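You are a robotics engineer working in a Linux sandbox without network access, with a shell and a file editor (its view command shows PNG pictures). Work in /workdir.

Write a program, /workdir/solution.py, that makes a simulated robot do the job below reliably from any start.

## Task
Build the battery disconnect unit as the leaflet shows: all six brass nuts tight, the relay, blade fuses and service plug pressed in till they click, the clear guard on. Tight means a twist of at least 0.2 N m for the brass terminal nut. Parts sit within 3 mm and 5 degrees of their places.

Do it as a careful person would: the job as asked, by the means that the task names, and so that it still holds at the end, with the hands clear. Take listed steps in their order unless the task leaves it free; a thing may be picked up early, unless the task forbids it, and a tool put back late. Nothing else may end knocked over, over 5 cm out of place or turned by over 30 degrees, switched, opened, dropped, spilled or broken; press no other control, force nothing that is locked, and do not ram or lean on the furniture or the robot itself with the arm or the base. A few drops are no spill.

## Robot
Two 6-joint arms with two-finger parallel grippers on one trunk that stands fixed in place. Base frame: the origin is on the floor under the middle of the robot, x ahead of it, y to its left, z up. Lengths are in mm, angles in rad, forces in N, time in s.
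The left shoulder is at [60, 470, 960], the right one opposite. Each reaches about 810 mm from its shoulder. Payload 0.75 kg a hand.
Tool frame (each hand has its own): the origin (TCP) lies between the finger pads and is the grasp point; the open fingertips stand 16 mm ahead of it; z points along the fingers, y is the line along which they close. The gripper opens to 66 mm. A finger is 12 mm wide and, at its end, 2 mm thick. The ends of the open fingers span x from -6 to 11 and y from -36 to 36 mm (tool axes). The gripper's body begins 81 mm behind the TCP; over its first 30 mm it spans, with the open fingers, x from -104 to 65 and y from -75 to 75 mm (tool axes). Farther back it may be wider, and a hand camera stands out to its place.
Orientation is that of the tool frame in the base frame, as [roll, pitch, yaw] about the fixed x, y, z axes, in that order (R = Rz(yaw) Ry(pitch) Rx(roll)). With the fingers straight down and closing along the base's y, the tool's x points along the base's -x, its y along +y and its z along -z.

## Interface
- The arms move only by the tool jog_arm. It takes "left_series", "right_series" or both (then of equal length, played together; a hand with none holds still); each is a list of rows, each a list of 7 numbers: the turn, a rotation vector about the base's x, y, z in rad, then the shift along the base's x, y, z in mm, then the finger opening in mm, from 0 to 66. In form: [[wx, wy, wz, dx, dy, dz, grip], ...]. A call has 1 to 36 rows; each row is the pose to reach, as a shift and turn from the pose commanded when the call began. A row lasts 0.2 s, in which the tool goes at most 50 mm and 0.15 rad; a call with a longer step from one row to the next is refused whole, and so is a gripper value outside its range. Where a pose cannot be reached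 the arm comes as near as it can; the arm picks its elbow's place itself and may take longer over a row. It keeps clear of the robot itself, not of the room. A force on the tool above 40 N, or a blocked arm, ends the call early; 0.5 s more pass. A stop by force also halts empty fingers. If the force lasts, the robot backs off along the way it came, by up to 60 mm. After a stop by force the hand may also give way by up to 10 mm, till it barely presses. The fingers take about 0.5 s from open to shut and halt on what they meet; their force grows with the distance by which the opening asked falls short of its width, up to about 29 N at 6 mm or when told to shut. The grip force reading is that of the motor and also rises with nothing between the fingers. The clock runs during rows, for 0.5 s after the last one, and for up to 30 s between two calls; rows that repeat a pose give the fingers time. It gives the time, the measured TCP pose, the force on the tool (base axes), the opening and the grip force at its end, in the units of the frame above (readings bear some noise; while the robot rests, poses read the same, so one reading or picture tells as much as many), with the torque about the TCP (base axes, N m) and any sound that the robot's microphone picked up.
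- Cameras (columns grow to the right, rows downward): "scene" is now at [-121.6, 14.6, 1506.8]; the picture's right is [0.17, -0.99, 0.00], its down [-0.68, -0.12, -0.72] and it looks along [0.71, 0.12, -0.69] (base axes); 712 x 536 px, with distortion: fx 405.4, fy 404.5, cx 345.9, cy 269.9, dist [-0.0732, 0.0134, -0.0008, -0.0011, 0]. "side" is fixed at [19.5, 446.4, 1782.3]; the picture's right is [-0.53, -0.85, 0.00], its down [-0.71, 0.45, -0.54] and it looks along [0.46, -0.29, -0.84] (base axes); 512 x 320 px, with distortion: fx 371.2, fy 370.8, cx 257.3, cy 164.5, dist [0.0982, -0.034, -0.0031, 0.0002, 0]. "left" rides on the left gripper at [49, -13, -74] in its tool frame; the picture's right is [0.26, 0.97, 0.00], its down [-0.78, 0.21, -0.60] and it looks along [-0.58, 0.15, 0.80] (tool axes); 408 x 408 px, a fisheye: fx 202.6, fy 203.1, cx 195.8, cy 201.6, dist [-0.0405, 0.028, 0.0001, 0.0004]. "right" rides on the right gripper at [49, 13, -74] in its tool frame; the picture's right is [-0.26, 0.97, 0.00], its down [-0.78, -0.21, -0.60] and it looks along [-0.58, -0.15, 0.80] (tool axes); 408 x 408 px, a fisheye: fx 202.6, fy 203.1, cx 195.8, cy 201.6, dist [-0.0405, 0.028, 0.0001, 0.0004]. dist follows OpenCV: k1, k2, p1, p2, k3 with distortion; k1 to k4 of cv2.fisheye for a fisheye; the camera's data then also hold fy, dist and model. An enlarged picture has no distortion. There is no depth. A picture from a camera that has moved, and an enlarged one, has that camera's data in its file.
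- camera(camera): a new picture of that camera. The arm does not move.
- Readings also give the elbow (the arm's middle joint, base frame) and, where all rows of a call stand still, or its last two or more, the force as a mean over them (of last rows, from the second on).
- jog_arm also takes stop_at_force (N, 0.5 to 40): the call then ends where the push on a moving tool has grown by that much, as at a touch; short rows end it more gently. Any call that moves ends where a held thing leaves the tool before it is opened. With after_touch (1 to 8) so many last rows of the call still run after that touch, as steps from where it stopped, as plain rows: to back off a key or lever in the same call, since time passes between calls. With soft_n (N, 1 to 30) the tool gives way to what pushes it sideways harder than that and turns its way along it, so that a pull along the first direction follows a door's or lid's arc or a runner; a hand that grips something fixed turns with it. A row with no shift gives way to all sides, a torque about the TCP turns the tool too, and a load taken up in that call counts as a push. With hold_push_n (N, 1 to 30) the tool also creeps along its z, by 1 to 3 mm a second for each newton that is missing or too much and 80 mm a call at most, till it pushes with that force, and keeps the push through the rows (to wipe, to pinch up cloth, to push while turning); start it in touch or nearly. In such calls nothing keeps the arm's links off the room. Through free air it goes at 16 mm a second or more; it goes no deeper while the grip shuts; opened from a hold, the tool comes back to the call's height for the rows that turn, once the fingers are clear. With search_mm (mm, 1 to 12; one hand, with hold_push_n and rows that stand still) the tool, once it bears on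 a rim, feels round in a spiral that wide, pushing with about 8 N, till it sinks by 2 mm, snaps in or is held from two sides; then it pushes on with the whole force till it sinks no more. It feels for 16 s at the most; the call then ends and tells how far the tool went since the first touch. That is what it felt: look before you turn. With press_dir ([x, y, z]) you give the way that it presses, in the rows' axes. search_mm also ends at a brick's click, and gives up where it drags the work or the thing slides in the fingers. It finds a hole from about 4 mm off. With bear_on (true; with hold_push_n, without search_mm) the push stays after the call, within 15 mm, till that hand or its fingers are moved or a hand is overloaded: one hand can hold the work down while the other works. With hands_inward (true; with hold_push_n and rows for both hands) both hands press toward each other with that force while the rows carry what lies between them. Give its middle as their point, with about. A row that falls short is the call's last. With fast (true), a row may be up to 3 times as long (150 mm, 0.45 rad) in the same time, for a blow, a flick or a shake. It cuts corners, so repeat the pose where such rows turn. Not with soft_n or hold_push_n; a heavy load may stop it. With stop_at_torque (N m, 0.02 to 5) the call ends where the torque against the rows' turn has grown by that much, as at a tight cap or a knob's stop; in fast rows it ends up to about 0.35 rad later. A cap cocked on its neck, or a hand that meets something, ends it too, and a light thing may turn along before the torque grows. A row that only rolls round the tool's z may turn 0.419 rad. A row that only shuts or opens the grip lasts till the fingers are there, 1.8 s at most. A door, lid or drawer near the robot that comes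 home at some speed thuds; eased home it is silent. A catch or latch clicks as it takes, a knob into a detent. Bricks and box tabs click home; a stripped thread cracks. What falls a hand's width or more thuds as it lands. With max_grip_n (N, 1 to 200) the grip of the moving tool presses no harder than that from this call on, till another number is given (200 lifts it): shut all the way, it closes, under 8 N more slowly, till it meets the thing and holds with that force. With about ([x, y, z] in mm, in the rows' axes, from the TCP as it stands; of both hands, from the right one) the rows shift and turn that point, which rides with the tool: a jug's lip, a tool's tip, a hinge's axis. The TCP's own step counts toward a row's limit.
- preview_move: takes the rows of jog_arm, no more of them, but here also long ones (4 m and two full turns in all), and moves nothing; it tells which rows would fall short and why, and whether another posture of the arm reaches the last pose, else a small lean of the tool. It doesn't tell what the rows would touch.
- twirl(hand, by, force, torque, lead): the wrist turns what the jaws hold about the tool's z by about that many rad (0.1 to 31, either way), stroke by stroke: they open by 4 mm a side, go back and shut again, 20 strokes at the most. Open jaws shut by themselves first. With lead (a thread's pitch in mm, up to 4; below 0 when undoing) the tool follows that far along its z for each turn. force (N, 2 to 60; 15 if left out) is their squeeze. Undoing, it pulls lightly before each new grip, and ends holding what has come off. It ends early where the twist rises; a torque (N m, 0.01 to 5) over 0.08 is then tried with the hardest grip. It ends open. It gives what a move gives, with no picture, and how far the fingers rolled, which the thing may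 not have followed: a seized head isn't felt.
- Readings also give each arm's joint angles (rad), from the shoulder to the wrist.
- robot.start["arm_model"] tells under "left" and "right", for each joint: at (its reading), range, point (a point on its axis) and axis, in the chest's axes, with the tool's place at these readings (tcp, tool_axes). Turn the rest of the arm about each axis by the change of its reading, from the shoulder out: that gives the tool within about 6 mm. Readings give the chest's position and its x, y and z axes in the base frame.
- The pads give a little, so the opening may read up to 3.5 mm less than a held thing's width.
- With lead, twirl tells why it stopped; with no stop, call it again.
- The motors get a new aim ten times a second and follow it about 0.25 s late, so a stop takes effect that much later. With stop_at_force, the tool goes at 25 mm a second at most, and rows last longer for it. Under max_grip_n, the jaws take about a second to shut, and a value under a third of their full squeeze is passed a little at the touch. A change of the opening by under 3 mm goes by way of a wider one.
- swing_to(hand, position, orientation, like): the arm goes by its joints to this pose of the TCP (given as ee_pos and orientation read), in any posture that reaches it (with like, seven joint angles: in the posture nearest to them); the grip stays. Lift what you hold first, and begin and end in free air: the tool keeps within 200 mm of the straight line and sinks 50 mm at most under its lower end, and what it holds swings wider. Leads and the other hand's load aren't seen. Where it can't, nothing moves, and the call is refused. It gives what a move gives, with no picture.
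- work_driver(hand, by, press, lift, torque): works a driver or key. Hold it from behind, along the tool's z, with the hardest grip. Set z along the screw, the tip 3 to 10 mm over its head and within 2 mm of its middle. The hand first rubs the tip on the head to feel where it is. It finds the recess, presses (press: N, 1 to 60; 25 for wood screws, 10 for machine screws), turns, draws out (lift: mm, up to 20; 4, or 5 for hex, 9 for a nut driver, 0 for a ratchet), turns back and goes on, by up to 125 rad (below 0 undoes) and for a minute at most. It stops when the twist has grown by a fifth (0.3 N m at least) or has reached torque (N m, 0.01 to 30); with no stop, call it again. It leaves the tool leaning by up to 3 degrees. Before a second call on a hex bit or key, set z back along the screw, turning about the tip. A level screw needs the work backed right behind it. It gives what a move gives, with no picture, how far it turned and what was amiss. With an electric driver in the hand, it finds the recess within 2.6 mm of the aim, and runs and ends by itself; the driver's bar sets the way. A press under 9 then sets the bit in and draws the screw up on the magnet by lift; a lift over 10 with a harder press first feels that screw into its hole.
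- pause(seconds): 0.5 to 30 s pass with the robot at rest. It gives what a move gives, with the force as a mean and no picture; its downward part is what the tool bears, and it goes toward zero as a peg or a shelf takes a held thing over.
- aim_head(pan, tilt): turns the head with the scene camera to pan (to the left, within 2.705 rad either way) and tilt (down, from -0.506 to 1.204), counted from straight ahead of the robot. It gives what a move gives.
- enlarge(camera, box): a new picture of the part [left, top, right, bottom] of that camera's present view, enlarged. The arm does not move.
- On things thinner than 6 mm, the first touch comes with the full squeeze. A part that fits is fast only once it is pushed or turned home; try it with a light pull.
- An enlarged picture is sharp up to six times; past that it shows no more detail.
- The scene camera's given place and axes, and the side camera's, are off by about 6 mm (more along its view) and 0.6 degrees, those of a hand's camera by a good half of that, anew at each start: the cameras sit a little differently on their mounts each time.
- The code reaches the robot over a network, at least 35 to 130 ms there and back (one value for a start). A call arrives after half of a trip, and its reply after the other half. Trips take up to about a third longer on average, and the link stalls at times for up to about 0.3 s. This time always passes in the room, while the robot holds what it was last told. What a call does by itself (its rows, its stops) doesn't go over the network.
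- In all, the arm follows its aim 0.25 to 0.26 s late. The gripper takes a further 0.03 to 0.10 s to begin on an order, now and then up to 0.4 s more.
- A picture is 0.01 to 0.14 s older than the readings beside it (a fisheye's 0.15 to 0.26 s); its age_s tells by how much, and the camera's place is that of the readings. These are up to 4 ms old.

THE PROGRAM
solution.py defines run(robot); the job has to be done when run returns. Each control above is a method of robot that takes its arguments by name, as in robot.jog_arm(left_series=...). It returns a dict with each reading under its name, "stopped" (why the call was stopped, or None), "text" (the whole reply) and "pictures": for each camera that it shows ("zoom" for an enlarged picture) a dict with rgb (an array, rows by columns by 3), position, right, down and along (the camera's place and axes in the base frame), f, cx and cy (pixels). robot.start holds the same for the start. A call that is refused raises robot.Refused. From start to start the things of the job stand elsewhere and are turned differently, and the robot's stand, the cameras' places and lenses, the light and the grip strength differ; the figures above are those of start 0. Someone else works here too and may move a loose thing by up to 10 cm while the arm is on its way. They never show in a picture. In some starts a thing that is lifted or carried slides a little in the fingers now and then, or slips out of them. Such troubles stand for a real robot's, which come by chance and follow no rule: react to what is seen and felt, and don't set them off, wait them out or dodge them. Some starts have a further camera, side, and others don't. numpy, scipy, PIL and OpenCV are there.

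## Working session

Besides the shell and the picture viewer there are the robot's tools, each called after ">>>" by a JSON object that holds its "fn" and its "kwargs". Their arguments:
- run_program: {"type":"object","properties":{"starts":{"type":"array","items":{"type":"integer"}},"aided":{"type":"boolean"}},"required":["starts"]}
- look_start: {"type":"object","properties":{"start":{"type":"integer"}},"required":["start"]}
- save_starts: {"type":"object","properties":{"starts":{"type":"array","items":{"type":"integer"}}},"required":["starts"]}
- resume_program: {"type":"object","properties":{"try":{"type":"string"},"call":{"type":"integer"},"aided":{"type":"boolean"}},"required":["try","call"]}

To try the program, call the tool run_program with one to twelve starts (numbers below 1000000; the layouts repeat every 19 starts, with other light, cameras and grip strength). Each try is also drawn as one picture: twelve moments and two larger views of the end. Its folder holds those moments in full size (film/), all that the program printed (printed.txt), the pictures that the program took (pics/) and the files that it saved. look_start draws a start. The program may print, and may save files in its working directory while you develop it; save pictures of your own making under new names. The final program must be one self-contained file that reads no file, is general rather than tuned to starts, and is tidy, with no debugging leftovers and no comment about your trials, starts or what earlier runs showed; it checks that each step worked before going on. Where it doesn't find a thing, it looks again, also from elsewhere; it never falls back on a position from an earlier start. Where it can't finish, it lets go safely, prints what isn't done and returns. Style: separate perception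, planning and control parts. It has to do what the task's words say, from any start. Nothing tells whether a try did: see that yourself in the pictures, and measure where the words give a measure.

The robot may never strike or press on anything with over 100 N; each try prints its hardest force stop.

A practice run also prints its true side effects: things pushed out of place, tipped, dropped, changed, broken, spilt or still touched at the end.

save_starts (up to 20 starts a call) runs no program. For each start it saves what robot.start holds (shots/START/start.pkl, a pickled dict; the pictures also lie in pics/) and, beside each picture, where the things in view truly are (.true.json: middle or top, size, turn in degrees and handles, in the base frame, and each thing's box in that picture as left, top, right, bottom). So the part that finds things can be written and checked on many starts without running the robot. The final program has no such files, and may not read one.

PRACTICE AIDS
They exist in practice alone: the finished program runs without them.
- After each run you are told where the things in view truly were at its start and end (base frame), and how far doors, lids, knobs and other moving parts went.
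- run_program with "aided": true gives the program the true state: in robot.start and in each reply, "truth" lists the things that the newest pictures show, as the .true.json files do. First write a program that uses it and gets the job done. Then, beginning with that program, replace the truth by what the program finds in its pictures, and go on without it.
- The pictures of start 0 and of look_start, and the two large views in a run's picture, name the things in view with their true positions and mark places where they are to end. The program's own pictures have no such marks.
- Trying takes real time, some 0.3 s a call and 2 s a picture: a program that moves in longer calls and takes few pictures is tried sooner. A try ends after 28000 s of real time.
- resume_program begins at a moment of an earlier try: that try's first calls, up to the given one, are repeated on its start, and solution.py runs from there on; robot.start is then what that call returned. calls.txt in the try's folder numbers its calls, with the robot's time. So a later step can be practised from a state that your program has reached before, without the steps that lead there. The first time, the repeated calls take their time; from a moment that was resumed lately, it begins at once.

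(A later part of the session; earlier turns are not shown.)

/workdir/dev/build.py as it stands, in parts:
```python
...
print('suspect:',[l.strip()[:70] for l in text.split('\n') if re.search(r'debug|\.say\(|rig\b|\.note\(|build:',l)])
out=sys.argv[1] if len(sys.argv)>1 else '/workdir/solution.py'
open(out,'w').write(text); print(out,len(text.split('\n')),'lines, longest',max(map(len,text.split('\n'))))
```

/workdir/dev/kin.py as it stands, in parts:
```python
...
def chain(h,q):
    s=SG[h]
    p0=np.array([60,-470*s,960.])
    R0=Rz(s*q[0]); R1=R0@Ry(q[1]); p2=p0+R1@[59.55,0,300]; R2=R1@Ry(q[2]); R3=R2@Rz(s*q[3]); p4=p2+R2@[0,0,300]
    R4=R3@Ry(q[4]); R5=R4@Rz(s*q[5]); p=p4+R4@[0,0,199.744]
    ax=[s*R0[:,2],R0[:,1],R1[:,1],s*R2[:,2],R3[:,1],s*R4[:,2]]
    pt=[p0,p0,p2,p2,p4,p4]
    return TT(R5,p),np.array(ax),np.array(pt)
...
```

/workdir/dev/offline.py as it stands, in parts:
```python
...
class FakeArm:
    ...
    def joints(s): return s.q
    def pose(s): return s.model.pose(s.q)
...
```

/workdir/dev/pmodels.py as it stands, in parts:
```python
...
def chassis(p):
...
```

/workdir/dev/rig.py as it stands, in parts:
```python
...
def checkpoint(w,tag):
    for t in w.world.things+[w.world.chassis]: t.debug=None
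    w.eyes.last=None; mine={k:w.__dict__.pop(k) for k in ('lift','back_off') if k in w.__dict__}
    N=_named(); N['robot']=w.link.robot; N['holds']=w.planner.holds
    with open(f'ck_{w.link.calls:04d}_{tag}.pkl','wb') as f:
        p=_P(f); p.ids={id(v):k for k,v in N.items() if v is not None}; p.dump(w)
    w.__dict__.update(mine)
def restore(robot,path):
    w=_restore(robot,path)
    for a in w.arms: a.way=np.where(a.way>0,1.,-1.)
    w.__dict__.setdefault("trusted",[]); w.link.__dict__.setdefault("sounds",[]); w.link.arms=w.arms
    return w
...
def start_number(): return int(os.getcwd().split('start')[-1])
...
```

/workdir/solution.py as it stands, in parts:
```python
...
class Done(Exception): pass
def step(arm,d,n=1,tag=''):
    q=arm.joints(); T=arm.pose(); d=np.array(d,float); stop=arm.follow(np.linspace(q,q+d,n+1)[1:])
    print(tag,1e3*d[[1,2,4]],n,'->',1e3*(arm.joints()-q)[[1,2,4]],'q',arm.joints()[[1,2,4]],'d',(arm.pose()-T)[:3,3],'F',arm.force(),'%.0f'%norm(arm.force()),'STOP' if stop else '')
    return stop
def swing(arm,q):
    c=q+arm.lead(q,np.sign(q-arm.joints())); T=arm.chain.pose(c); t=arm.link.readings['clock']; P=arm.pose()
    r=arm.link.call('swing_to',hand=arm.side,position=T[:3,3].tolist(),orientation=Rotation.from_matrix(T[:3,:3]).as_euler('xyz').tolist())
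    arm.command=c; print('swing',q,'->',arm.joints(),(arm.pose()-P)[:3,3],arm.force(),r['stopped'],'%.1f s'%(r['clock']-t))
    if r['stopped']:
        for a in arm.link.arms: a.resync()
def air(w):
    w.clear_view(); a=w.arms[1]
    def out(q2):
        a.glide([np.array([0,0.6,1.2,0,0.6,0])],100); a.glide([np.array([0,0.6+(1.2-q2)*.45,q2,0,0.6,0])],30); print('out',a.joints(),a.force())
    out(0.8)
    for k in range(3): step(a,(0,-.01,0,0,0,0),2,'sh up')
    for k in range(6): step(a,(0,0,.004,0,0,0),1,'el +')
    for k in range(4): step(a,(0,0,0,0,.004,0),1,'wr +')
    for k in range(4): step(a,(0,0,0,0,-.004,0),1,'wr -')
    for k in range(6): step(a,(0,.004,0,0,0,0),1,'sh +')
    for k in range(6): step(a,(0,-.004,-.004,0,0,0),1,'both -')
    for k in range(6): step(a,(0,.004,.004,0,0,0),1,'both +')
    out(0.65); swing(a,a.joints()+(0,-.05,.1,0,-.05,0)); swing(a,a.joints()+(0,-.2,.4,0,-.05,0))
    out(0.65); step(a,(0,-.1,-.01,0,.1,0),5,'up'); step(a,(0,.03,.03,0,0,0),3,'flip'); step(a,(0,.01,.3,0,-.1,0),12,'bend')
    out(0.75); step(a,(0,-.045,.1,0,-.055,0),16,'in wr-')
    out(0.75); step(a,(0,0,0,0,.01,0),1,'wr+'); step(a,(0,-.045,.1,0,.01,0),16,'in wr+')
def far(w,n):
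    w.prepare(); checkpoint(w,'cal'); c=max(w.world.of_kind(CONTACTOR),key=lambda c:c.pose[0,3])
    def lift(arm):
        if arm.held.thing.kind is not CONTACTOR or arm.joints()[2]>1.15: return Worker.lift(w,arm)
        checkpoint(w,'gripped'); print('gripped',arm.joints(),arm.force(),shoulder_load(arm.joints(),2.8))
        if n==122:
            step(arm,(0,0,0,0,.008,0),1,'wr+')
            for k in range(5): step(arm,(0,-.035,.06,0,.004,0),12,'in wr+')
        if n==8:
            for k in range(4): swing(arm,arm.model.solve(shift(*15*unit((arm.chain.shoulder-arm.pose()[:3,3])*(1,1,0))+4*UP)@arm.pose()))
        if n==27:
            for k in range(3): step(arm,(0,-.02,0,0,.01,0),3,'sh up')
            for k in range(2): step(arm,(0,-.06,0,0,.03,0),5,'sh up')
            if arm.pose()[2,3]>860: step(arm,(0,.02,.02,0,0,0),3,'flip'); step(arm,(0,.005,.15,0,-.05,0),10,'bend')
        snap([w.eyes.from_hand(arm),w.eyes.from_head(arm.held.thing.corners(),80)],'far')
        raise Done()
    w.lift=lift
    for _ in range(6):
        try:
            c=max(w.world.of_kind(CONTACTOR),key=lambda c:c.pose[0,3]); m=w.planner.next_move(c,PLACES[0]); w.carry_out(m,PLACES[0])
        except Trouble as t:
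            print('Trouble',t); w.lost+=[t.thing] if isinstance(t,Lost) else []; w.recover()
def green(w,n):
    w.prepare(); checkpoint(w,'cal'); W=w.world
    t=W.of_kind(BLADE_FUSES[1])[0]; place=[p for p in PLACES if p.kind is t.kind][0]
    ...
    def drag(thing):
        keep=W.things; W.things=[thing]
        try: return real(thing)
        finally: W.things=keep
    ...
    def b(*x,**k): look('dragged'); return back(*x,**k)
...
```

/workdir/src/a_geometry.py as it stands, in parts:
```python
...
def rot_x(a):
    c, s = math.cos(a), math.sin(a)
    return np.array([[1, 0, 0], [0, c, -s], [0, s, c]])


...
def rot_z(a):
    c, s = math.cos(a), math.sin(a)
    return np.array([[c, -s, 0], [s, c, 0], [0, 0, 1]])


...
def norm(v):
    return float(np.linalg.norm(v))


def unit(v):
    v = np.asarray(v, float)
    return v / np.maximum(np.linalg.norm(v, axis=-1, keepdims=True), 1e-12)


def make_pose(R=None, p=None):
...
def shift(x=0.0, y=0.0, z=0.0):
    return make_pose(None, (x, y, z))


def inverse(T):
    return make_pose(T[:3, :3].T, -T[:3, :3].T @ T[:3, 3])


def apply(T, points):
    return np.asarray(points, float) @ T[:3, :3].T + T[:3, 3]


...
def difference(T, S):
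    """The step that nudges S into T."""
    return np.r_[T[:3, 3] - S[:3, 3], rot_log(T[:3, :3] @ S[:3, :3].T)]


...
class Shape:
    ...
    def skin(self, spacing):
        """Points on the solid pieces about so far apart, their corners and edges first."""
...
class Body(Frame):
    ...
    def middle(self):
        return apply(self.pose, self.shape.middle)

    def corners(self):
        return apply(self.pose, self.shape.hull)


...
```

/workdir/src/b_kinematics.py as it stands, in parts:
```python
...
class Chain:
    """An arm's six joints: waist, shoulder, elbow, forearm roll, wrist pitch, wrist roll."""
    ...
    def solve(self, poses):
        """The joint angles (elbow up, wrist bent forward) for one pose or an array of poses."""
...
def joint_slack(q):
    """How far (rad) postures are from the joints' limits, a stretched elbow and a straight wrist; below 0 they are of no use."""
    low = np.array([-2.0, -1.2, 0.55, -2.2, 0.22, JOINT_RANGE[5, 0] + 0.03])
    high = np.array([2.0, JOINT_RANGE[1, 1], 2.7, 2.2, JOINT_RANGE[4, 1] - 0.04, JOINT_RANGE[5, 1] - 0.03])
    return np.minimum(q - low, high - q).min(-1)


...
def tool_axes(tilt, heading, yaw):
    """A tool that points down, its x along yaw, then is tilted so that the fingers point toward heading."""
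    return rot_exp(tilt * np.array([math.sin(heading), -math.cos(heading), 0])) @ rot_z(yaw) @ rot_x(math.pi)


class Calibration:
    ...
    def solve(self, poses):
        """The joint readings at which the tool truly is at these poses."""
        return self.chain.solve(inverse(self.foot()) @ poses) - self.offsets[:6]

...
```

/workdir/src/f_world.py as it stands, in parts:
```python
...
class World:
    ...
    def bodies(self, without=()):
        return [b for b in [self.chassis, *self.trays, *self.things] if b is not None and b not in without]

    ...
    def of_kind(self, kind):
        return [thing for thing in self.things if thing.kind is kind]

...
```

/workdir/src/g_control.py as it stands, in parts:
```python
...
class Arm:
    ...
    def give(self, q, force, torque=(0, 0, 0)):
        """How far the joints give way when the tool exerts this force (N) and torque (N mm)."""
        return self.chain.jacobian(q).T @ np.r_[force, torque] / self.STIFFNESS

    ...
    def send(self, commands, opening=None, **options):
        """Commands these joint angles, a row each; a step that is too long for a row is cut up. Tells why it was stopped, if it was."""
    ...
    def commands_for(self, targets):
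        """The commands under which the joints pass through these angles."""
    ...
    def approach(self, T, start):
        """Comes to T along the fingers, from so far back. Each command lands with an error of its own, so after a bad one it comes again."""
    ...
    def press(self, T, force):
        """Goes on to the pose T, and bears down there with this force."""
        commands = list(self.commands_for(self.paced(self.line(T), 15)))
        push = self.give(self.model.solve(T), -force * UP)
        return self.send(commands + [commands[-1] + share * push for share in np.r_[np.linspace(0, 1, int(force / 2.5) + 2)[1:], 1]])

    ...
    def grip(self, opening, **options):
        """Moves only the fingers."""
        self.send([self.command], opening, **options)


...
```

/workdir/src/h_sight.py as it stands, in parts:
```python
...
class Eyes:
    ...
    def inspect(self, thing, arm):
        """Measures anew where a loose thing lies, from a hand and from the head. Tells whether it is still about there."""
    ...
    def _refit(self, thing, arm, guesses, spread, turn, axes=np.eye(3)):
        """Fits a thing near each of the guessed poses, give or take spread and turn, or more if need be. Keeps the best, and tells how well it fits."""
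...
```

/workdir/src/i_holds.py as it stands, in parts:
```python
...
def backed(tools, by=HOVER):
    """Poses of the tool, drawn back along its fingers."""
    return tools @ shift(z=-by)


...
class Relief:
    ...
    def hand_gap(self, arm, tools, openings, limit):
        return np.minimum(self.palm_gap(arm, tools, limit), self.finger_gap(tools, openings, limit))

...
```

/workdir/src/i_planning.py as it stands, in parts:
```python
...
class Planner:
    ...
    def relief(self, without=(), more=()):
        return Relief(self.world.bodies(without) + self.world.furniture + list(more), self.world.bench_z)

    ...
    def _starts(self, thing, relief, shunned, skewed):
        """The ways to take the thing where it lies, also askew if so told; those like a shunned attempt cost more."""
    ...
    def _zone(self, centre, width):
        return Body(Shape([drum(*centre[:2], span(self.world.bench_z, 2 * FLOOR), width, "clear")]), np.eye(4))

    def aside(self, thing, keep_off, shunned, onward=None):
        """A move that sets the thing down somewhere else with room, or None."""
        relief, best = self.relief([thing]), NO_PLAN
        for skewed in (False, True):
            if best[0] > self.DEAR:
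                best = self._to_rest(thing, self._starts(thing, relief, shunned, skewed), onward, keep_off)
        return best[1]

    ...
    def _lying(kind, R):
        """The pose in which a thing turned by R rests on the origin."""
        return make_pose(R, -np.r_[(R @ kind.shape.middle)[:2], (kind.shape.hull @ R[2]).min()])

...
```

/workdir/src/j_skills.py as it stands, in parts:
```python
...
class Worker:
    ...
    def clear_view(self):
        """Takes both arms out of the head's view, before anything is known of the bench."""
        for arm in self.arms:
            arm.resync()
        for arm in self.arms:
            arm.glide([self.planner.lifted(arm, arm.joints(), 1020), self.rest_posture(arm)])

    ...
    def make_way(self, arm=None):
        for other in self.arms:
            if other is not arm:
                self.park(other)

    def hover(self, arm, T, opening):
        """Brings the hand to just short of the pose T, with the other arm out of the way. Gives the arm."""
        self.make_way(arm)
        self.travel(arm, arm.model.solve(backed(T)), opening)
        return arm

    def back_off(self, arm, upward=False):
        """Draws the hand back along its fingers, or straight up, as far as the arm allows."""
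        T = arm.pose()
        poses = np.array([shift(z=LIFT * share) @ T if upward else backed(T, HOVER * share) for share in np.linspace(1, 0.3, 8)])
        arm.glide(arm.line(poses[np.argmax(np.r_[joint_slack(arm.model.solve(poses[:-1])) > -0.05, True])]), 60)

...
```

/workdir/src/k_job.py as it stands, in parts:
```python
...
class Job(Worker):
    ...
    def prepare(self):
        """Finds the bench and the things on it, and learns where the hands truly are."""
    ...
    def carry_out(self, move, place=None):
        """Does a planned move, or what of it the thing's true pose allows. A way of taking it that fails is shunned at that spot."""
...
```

```bash
cd /workdir; ls runs/050_start130 runs/050_start122 runs/050_start27| grep -v ck_ | paste -sd' '; ./py tmp/cat.py 1500 runs/050_start130/f00[5-9]* runs/050_start130/f01* runs/050_start35/f*pressed* runs/050_start35/f*dragged*; cat tmp/cat.py
```

```text
runs/050_start122: calls.txt f001_inspect.jpg f002_chassis.jpg f003_stock.jpg f004_inspect.jpg f005_chassis.jpg f006_stock.jpg f007_inspect.jpg f008_refit.jpg f009_refit.jpg f010_refit.jpg f011_inspect.jpg f012_refit.jpg f013_refit.jpg f014_refit.jpg f015_inspect.jpg f016_refit.jpg f017_refit.jpg f018_refit.jpg f019_inspect.jpg f020_refit.jpg f021_refit.jpg f022_refit.jpg film film.png pics printed.txt solution.py  runs/050_start130: calls.txt f001_inspect.jpg f002_refit.jpg f003_refit.jpg f004_refit.jpg f005_inspect.jpg f006_pressed.jpg f007_dragged.jpg f008_refit.jpg f009_inspect.jpg f010_end.jpg film film.png pics printed.txt solution.py  runs/050_start27: calls.txt f001_inspect.jpg f002_chassis.jpg f003_stock.jpg f004_inspect.jpg f005_chassis.jpg f006_stock.jpg f007_inspect.jpg f008_chassis.jpg f009_stock.jpg f010_inspect.jpg f011_refit.jpg f012_refit.jpg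 f013_refit.jpg f014_inspect.jpg f015_refit.jpg f016_refit.jpg f017_refit.jpg f018_inspect.jpg f019_refit.jpg f020_refit.jpg f021_refit.jpg film film.png pics printed.txt solution.py
# stack debugging pictures: cat.py WIDTH files...
import sys,cv2,numpy as np
W=int(sys.argv[1]); rows=[[]]; x=0
for f in sys.argv[2:]:
    im=cv2.imread(f)
    if im.shape[1]>W: im=cv2.resize(im,(W,im.shape[0]*W//im.shape[1]),interpolation=cv2.INTER_AREA)
    if x+im.shape[1]>W: rows.append([]); x=0
    rows[-1].append(im); x+=im.shape[1]
out=[]
for r in rows:
    h=max(i.shape[0] for i in r); a=np.zeros((h,W,3),np.uint8); x=0
    for i in r: a[:i.shape[0],x:x+i.shape[1]]=i; x+=i.shape[1]
    out.append(a)
cv2.imwrite('/workdir/tmp/a.png',np.vstack(out))
```

View /workdir/tmp/a.png

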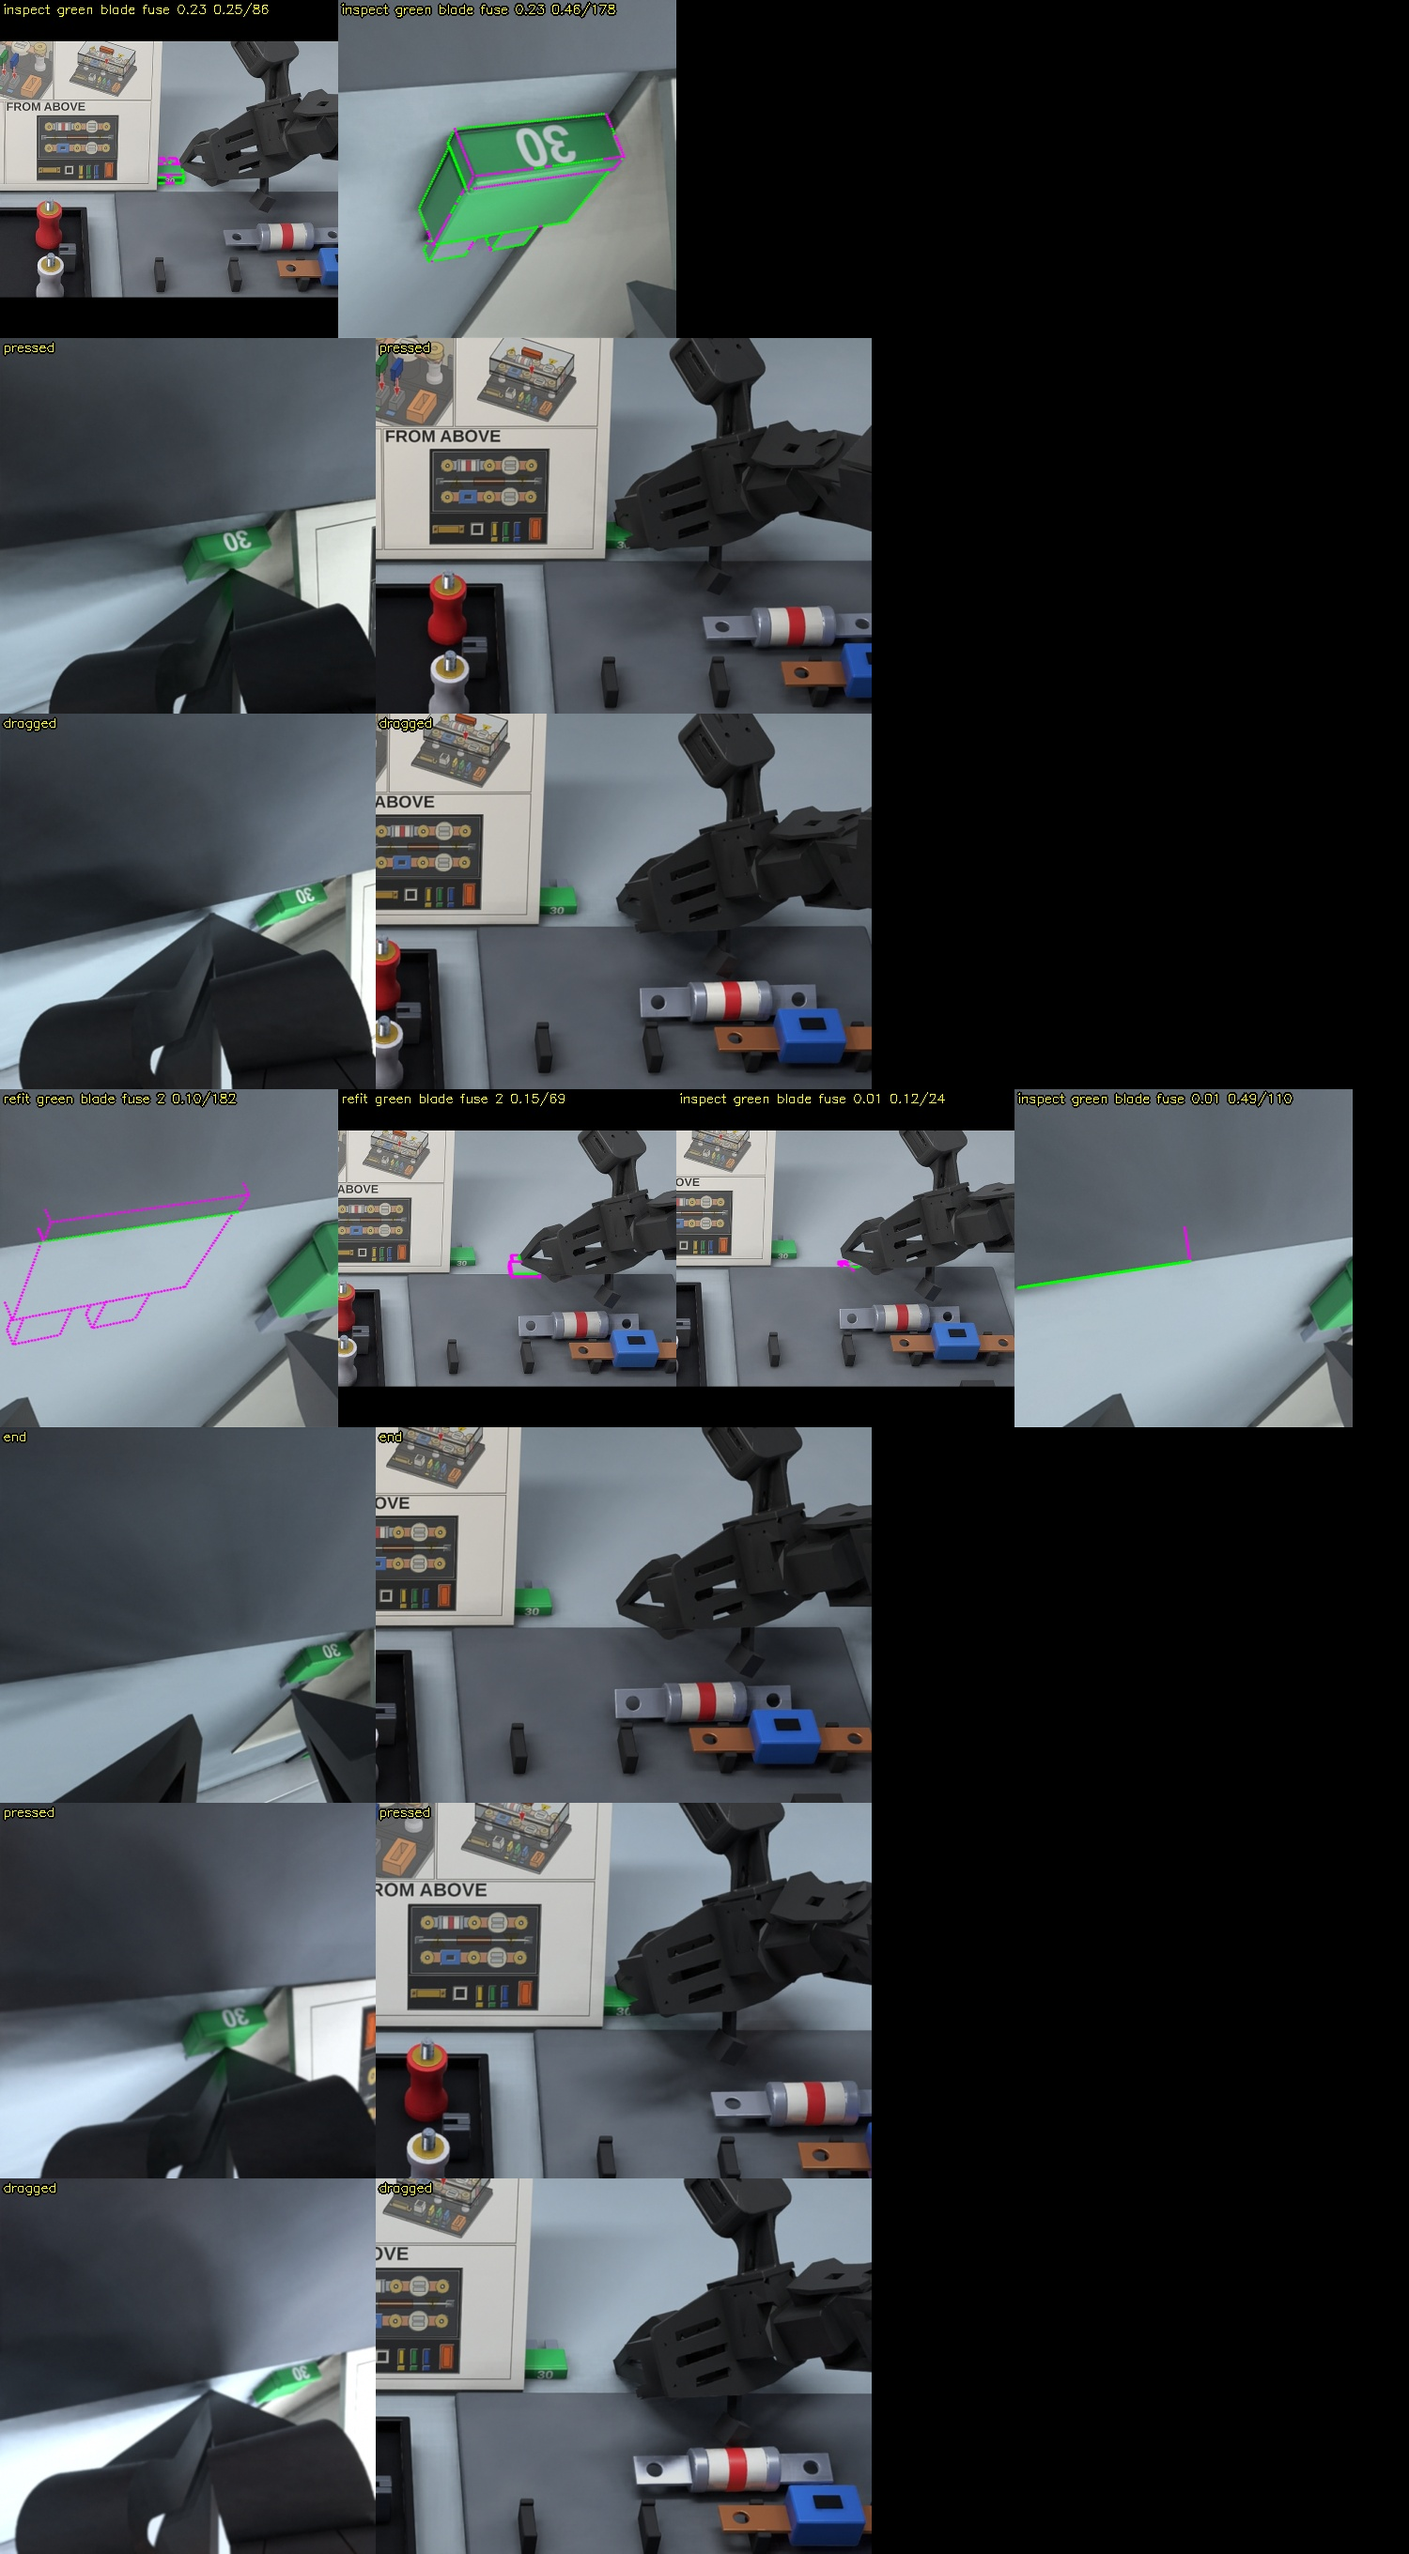

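```bash
cd /workdir; cat > tmp/u2.py <<'E'
from offline import *
c=Chain('right')
print(c.pose(np.array([0.44,1.13,0.84,0.15,0.48,0.32])))
print(c.pose(np.array([0.36,1.11,0.97,1.02,0.4,-1.01])))
E
./py tmp/u2.py; grep -n "FINGER" -B1 -A8 src/d_models.py | head -50; ./py tmp/cat.py 1500 runs/050_start122/f00[1478]* runs/050_start122/f009* runs/050_start27/f00[1]* runs/050_start27/f01[01]*; cp tmp/a.png tmp/b.png;  ./py tmp/cat.py 1400 runs/050_start122/f003*
```

```text
[[  -0.83   -0.11    0.55  688.3 ]
 [   0.09    0.94    0.33 -158.97]
 [  -0.55    0.33   -0.77  764.64]
 [   0.      0.      0.      1.  ]]
[[  -0.61   -0.58    0.54  689.84]
 [  -0.26    0.79    0.56 -162.11]
 [  -0.75    0.2    -0.63  768.58]
 [   0.      0.      0.      1.  ]]
130-
131:FINGER_SHAPES = {side: Shape(finger_pieces(side)) for side in (-1, 1)}
132-PALM_SHAPES = {side: Shape(palm_pieces(side)) for side in ("left", "right")}
133-FOREARM_SHAPE = Shape([box((-35, 35), (-45, 45), (-320, 30), "finger", edges=False)])
134-UPPER_ARM_SHAPE = Shape([box((-35, 35), (-45, 45), (0, 320), "finger", edges=False), box((0, 95), (-45, 45), (265, 335), "finger", edges=False)])
135-
136-
137-def hand_bodies(side, T, opening):
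138:    return [Body(PALM_SHAPES[side], T)] + [Body(shape, T @ shift(y=s * opening / 2)) for s, shape in FINGER_SHAPES.items()]
139-
140-
141-HALF_TURN, QUARTER_TURN = rot_z(math.pi), make_pose(rot_z(math.pi / 2))
142-X_AXIS, Y_AXIS = np.eye(3)[:2]
143-UPRIGHT, ON_FACE, ON_SIDE = [np.eye(3)], [rot_y(a * DEG) for a in (90, -90)], [rot_x(a * DEG) for a in (90, -90)]
144-
145-
146-class Kind:
```

View /workdir/tmp/b.png

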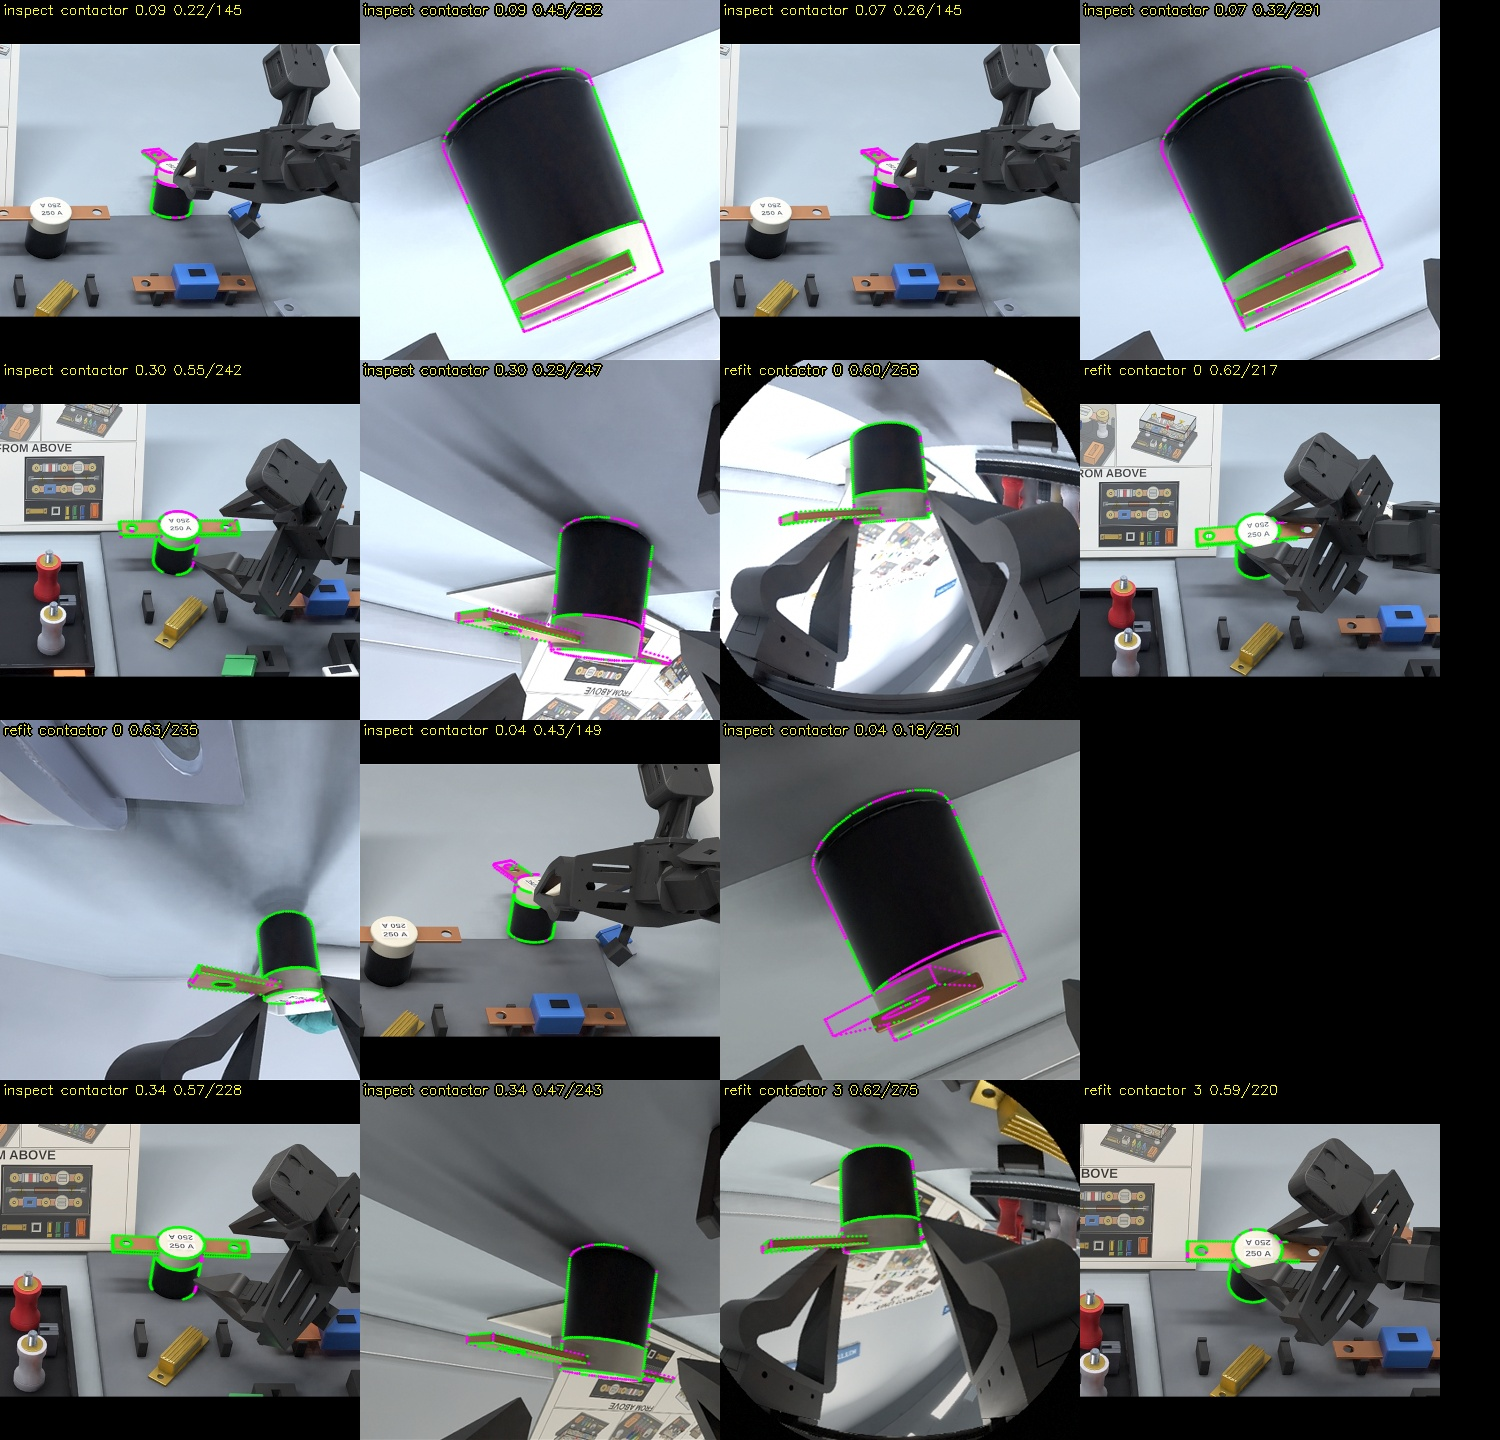

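```bash
cd /workdir; cat > tmp/u3.py <<'E'
from offline import *
w=restore(None,'043_start35/ck_0863*'); W=w.world; P=w.planner; C=W.chassis.pose
nut=[t for t in W.of_kind(NUT) if not t.place][0]; rng=np.random.default_rng(1); out=[]
others=W.bodies([nut]); print(CHASSIS.shape.bounds)
while len(out)<70:
    R=[np.eye(3),rot_x(math.pi),rot_x(math.pi/2)][rng.integers(3)]; xy=rng.uniform((-125,-105),(125,105))
    T=C@shift(*xy,FLOOR)@P._lying(NUT,rot_z(rng.uniform(0,6.28))@R); pts=apply(shift(z=.6)@T,NUT.shape.skin(3.0))
    if min(b.shape.gap(apply(inverse(b.pose),pts),1).min() for b in others)<0: continue
    nut.pose=T; c=P._starts(nut,P.relief([nut]),(),True).costs.min(); d=P.drag(nut) if c==np.inf else None
    out.append((xy,R,T,c,bool(d))); print(xy,'%.0f'%R[2,2],'%.1f'%c,bool(d),flush=True)
pickle.dump(out,open('/workdir/tmp/u3.pkl','wb'))
E
nohup ./py tmp/u3.py > tmp/u3.txt 2>&1 &
python3 - <<'E'
s=open('/workdir/solution.py').read()
a=s.index('def air(w):'); 
s=s[:a]+'''def air(w):
    w.clear_view(); a=w.arms[1]
    def out(q2,q3=0,q4=.6):
        swing(a,np.array([0,0.6,1.2,q3,q4,0])); 
        for k in range(3):
            if not step(a,np.array([0,0.6+(1.2-q2)*.45,q2,q3,q4,0])-a.joints(),25,'out'): break
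    for q2 in (.55,.42):
        out(q2); step(a,(0,-.09,.2,0,-.11,0),8,'jog in wr-')
        out(q2); step(a,(0,-.09,.2,0,.03,0),8,'jog in wr+')
        out(q2); swing(a,a.joints()+(0,-.09,.2,0,-.11,0))
    out(.75,1.2,.25); step(a,(0,-.09,.2,.2,-.02,-.2),5,'jog in roll')
    out(.75,1.2,.25); swing(a,a.joints()+(0,-.09,.2,.2,-.02,-.2))
    out(.75,1.2,.25); step(a,(0,-.09,.2,0,.03,0),5,'jog in noroll')
def green(w,n):
    w.prepare(); W=w.world
    t=W.of_kind(BLADE_FUSES[1])[0]
    c=min(W.of_kind(CONTACTOR),key=lambda c:norm(c.middle()-t.middle()))
    for _ in range(3):
        if norm(c.middle()-t.middle())<170: w.carry_out(w.planner.aside(c,[w.planner._zone(t.middle(),400)],[]))
    w.make_way(); checkpoint(w,'moved'); arm=w.arms[1]; first=True
    for tilt,roll,force,opening in [(40,205,7,0),(40,180,7,0),(50,180,7,0),(40,155,7,0),(50,205,7,0),(50,155,7,0),(45,180,3,0),(45,180,12,0),(45,180,7,10),(42,0,7,0),(42,90,7,0),(42,230,7,0),(42,130,7,0),(58,180,7,0)]:
        h=math.atan2(*(t.middle()-arm.chain.shoulder)[1::-1]); T=make_pose(tool_axes(tilt*DEG,h,h+roll*DEG))
        tips=apply(T,FINGERTIPS); T[:3,3]=np.r_[apply(t.pose,t.kind.plain.middle)[:2],t.corners()[:,2].max()]-tips[tips[:,2].argmin()]
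        x=apply(inverse(W.bench),t.middle())[0]; way=np.array([0,-10. if x<285 else 10.,0])
        q=arm.model.solve(T); gap=w.planner.relief([t]).hand_gap(arm,np.array([T,backed(T)]),0,8.).min()
        print('==',tilt,roll,force,opening,'x %.1f'%x,'y_z %.2f'%T[2,1],q,'slack %.2f gap %.1f'%(joint_slack(q),gap))
        if joint_slack(q)<-0.02 or gap<1: continue
        try:
            w.hover(arm,T,30)
            if first: w.eyes.inspect(t,arm); first=False
            arm.grip(opening); arm.approach(shift(z=4)@T,HOVER-10); arm.press(T,force); P=arm.pose()
            ps=arm.model.solve(np.array([shift(*way*s)@T for s in np.r_[np.linspace(0,1,7),1]]))
            arm.send(arm.commands_for(ps)+[arm.give(q,force*(0.5*unit(way)-UP)) for q in ps]); gone=(arm.pose()-P)[:3,3]
            w.back_off(arm); arm.grip(33); before=t.pose
            qq=w.eyes._refit(t,arm,[shift(*gone[:2]*s)@before for s in (0,.5,1)],2.,3*DEG)
            print('   pressed',(P-T)[:3,3],'gone',gone,'thing',difference(t.pose,before)*K,'q %.2f'%qq)
        except Trouble as e: print(e)
def run(robot):
    n=start_number(); w=Job(robot)
    try:
        air(w) if n==0 else green(w,n)
    except Exception: traceback.print_exc(file=sys.stdout)
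    print('\\n'*3+' '*2500)
'''
open('/workdir/solution.py','w').write(s)
E
```

```text
(no output)
```

>>> {"fn": "run_program", "kwargs": {"starts": [0,35]}}

```text
start 0: the program ran to its end; ended at 88 s after 31 calls; force stops 0; side effects: none; picture: runs/051_start0/film.png
truly, at the start (base frame, mm): disconnect unit chassis middle [588.0, 76.0, 778.0], turned -88.0 degrees; contactor middle [703.0, -162.0, 773.0], turned -90.0 degrees; contactor middle [703.0, -298.0, 773.0], turned -90.0 degrees; main fuse middle [566.0, -408.0, 753.0], turned 20.0 degrees; current sensor middle [628.0, -298.0, 768.0], turned -90.0 degrees; barrier plate middle [569.0, 380.0, 780.0], turned -90.0 degrees; precharge resistor middle [428.0, -198.0, 757.0], turned -83.0 degrees; clear touch guard middle [676.0, 380.0, 795.0], turned -90.0 degrees; brass terminal nut middle [553.0, 530.0, 751.0], turned -11.0 degrees; brass terminal nut middle [473.0, 260.0, 756.0], turned 155.0 degrees; brass terminal nut middle [412.0, 151.0, 748.0], turned -79.0 degrees; brass terminal nut middle [466.0, 530.0, 749.0], turned -82.0 degrees; brass terminal nut middle [398.0, 313.0, 748.0], turned 39.0 degrees; brass terminal nut middle [417.0, 553.0, 748.0], turned -175.0 degrees; precharge relay middle [764.0, -340.0, 758.0], turned -170.0 degrees; yellow blade fuse middle [421.0, -279.0, 752.0], turned 0.0 degrees
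truly, at the end (base frame, mm): disconnect unit chassis middle [588.0, 76.0, 778.0], turned -88.0 degrees; contactor middle [703.0, -162.0, 773.0], turned -90.0 degrees; contactor middle [703.0, -298.0, 773.0], turned -90.0 degrees; main fuse middle [566.0, -408.0, 753.0], turned 20.0 degrees; current sensor middle [628.0, -298.0, 768.0], turned -90.0 degrees; barrier plate middle [569.0, 380.0, 780.0], turned -90.0 degrees; precharge resistor middle [428.0, -198.0, 757.0], turned -83.0 degrees; clear touch guard middle [676.0, 380.0, 795.0], turned -90.0 degrees; brass terminal nut middle [553.0, 530.0, 751.0], turned -11.0 degrees; brass terminal nut middle [473.0, 260.0, 756.0], turned 155.0 degrees; brass terminal nut middle [412.0, 151.0, 748.0], turned -79.0 degrees; brass terminal nut middle [466.0, 530.0, 749.0], turned -82.0 degrees; brass terminal nut middle [398.0, 313.0, 748.0], turned 39.0 degrees; brass terminal nut middle [417.0, 553.0, 748.0], turned -175.0 degrees; precharge relay middle [764.0, -340.0, 758.0], turned -170.0 degrees; yellow blade fuse middle [421.0, -279.0, 752.0], turned 0.0 degrees

start 35: the program ran to its end; ended at 232 s after 152 calls; force stops 0; side effects: none; picture: runs/051_start35/film.png
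truly, at the start (base frame, mm): disconnect unit chassis middle [503.0, 75.0, 778.0], turned -90.0 degrees; contactor middle [698.0, -263.0, 765.0], turned -35.0 degrees; contactor middle [368.0, -428.0, 765.0], turned 18.0 degrees; main fuse middle [574.0, -253.0, 761.0], turned 91.0 degrees; current sensor middle [528.0, -298.0, 768.0], turned -90.0 degrees; barrier plate middle [469.0, 380.0, 780.0], turned -90.0 degrees; precharge resistor middle [366.0, -189.0, 757.0], turned -45.0 degrees; clear touch guard middle [576.0, 380.0, 795.0], turned -90.0 degrees; brass terminal nut middle [353.0, 401.0, 756.0], turned -140.0 degrees; brass terminal nut middle [355.0, 191.0, 748.0], turned 30.0 degrees; brass terminal nut middle [391.0, 582.0, 748.0], turned 109.0 degrees; brass terminal nut middle [304.0, 308.0, 748.0], turned 46.0 degrees; brass terminal nut middle [426.0, 243.0, 756.0], turned 139.0 degrees; brass terminal nut middle [298.0, 154.0, 748.0], turned 46.0 degrees; precharge relay middle [561.0, -392.0, 758.0], turned 29.0 degrees; yellow blade fuse middle [403.0, -319.0, 759.0], turned 158.0 degrees
truly, at the end (base frame, mm): disconnect unit chassis middle [503.0, 75.0, 778.0], turned -90.0 degrees; contactor middle [689.0, -423.0, 765.0], turned -44.0 degrees; contactor middle [368.0, -428.0, 765.0], turned 18.0 degrees; main fuse middle [574.0, -253.0, 761.0], turned 91.0 degrees; current sensor middle [528.0, -298.0, 768.0], turned -90.0 degrees; barrier plate middle [469.0, 380.0, 780.0], turned -90.0 degrees; precharge resistor middle [366.0, -189.0, 757.0], turned -45.0 degrees; clear touch guard middle [576.0, 380.0, 795.0], turned -90.0 degrees; brass terminal nut middle [353.0, 401.0, 756.0], turned -140.0 degrees; brass terminal nut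 middle [355.0, 191.0, 748.0], turned 30.0 degrees; brass terminal nut middle [391.0, 582.0, 748.0], turned 109.0 degrees; brass terminal nut middle [304.0, 308.0, 748.0], turned 46.0 degrees; brass terminal nut middle [426.0, 243.0, 756.0], turned 139.0 degrees; brass terminal nut middle [298.0, 154.0, 748.0], turned 46.0 degrees; precharge relay middle [561.0, -392.0, 758.0], turned 29.0 degrees; yellow blade fuse middle [403.0, -319.0, 759.0], turned 158.0 degrees
```

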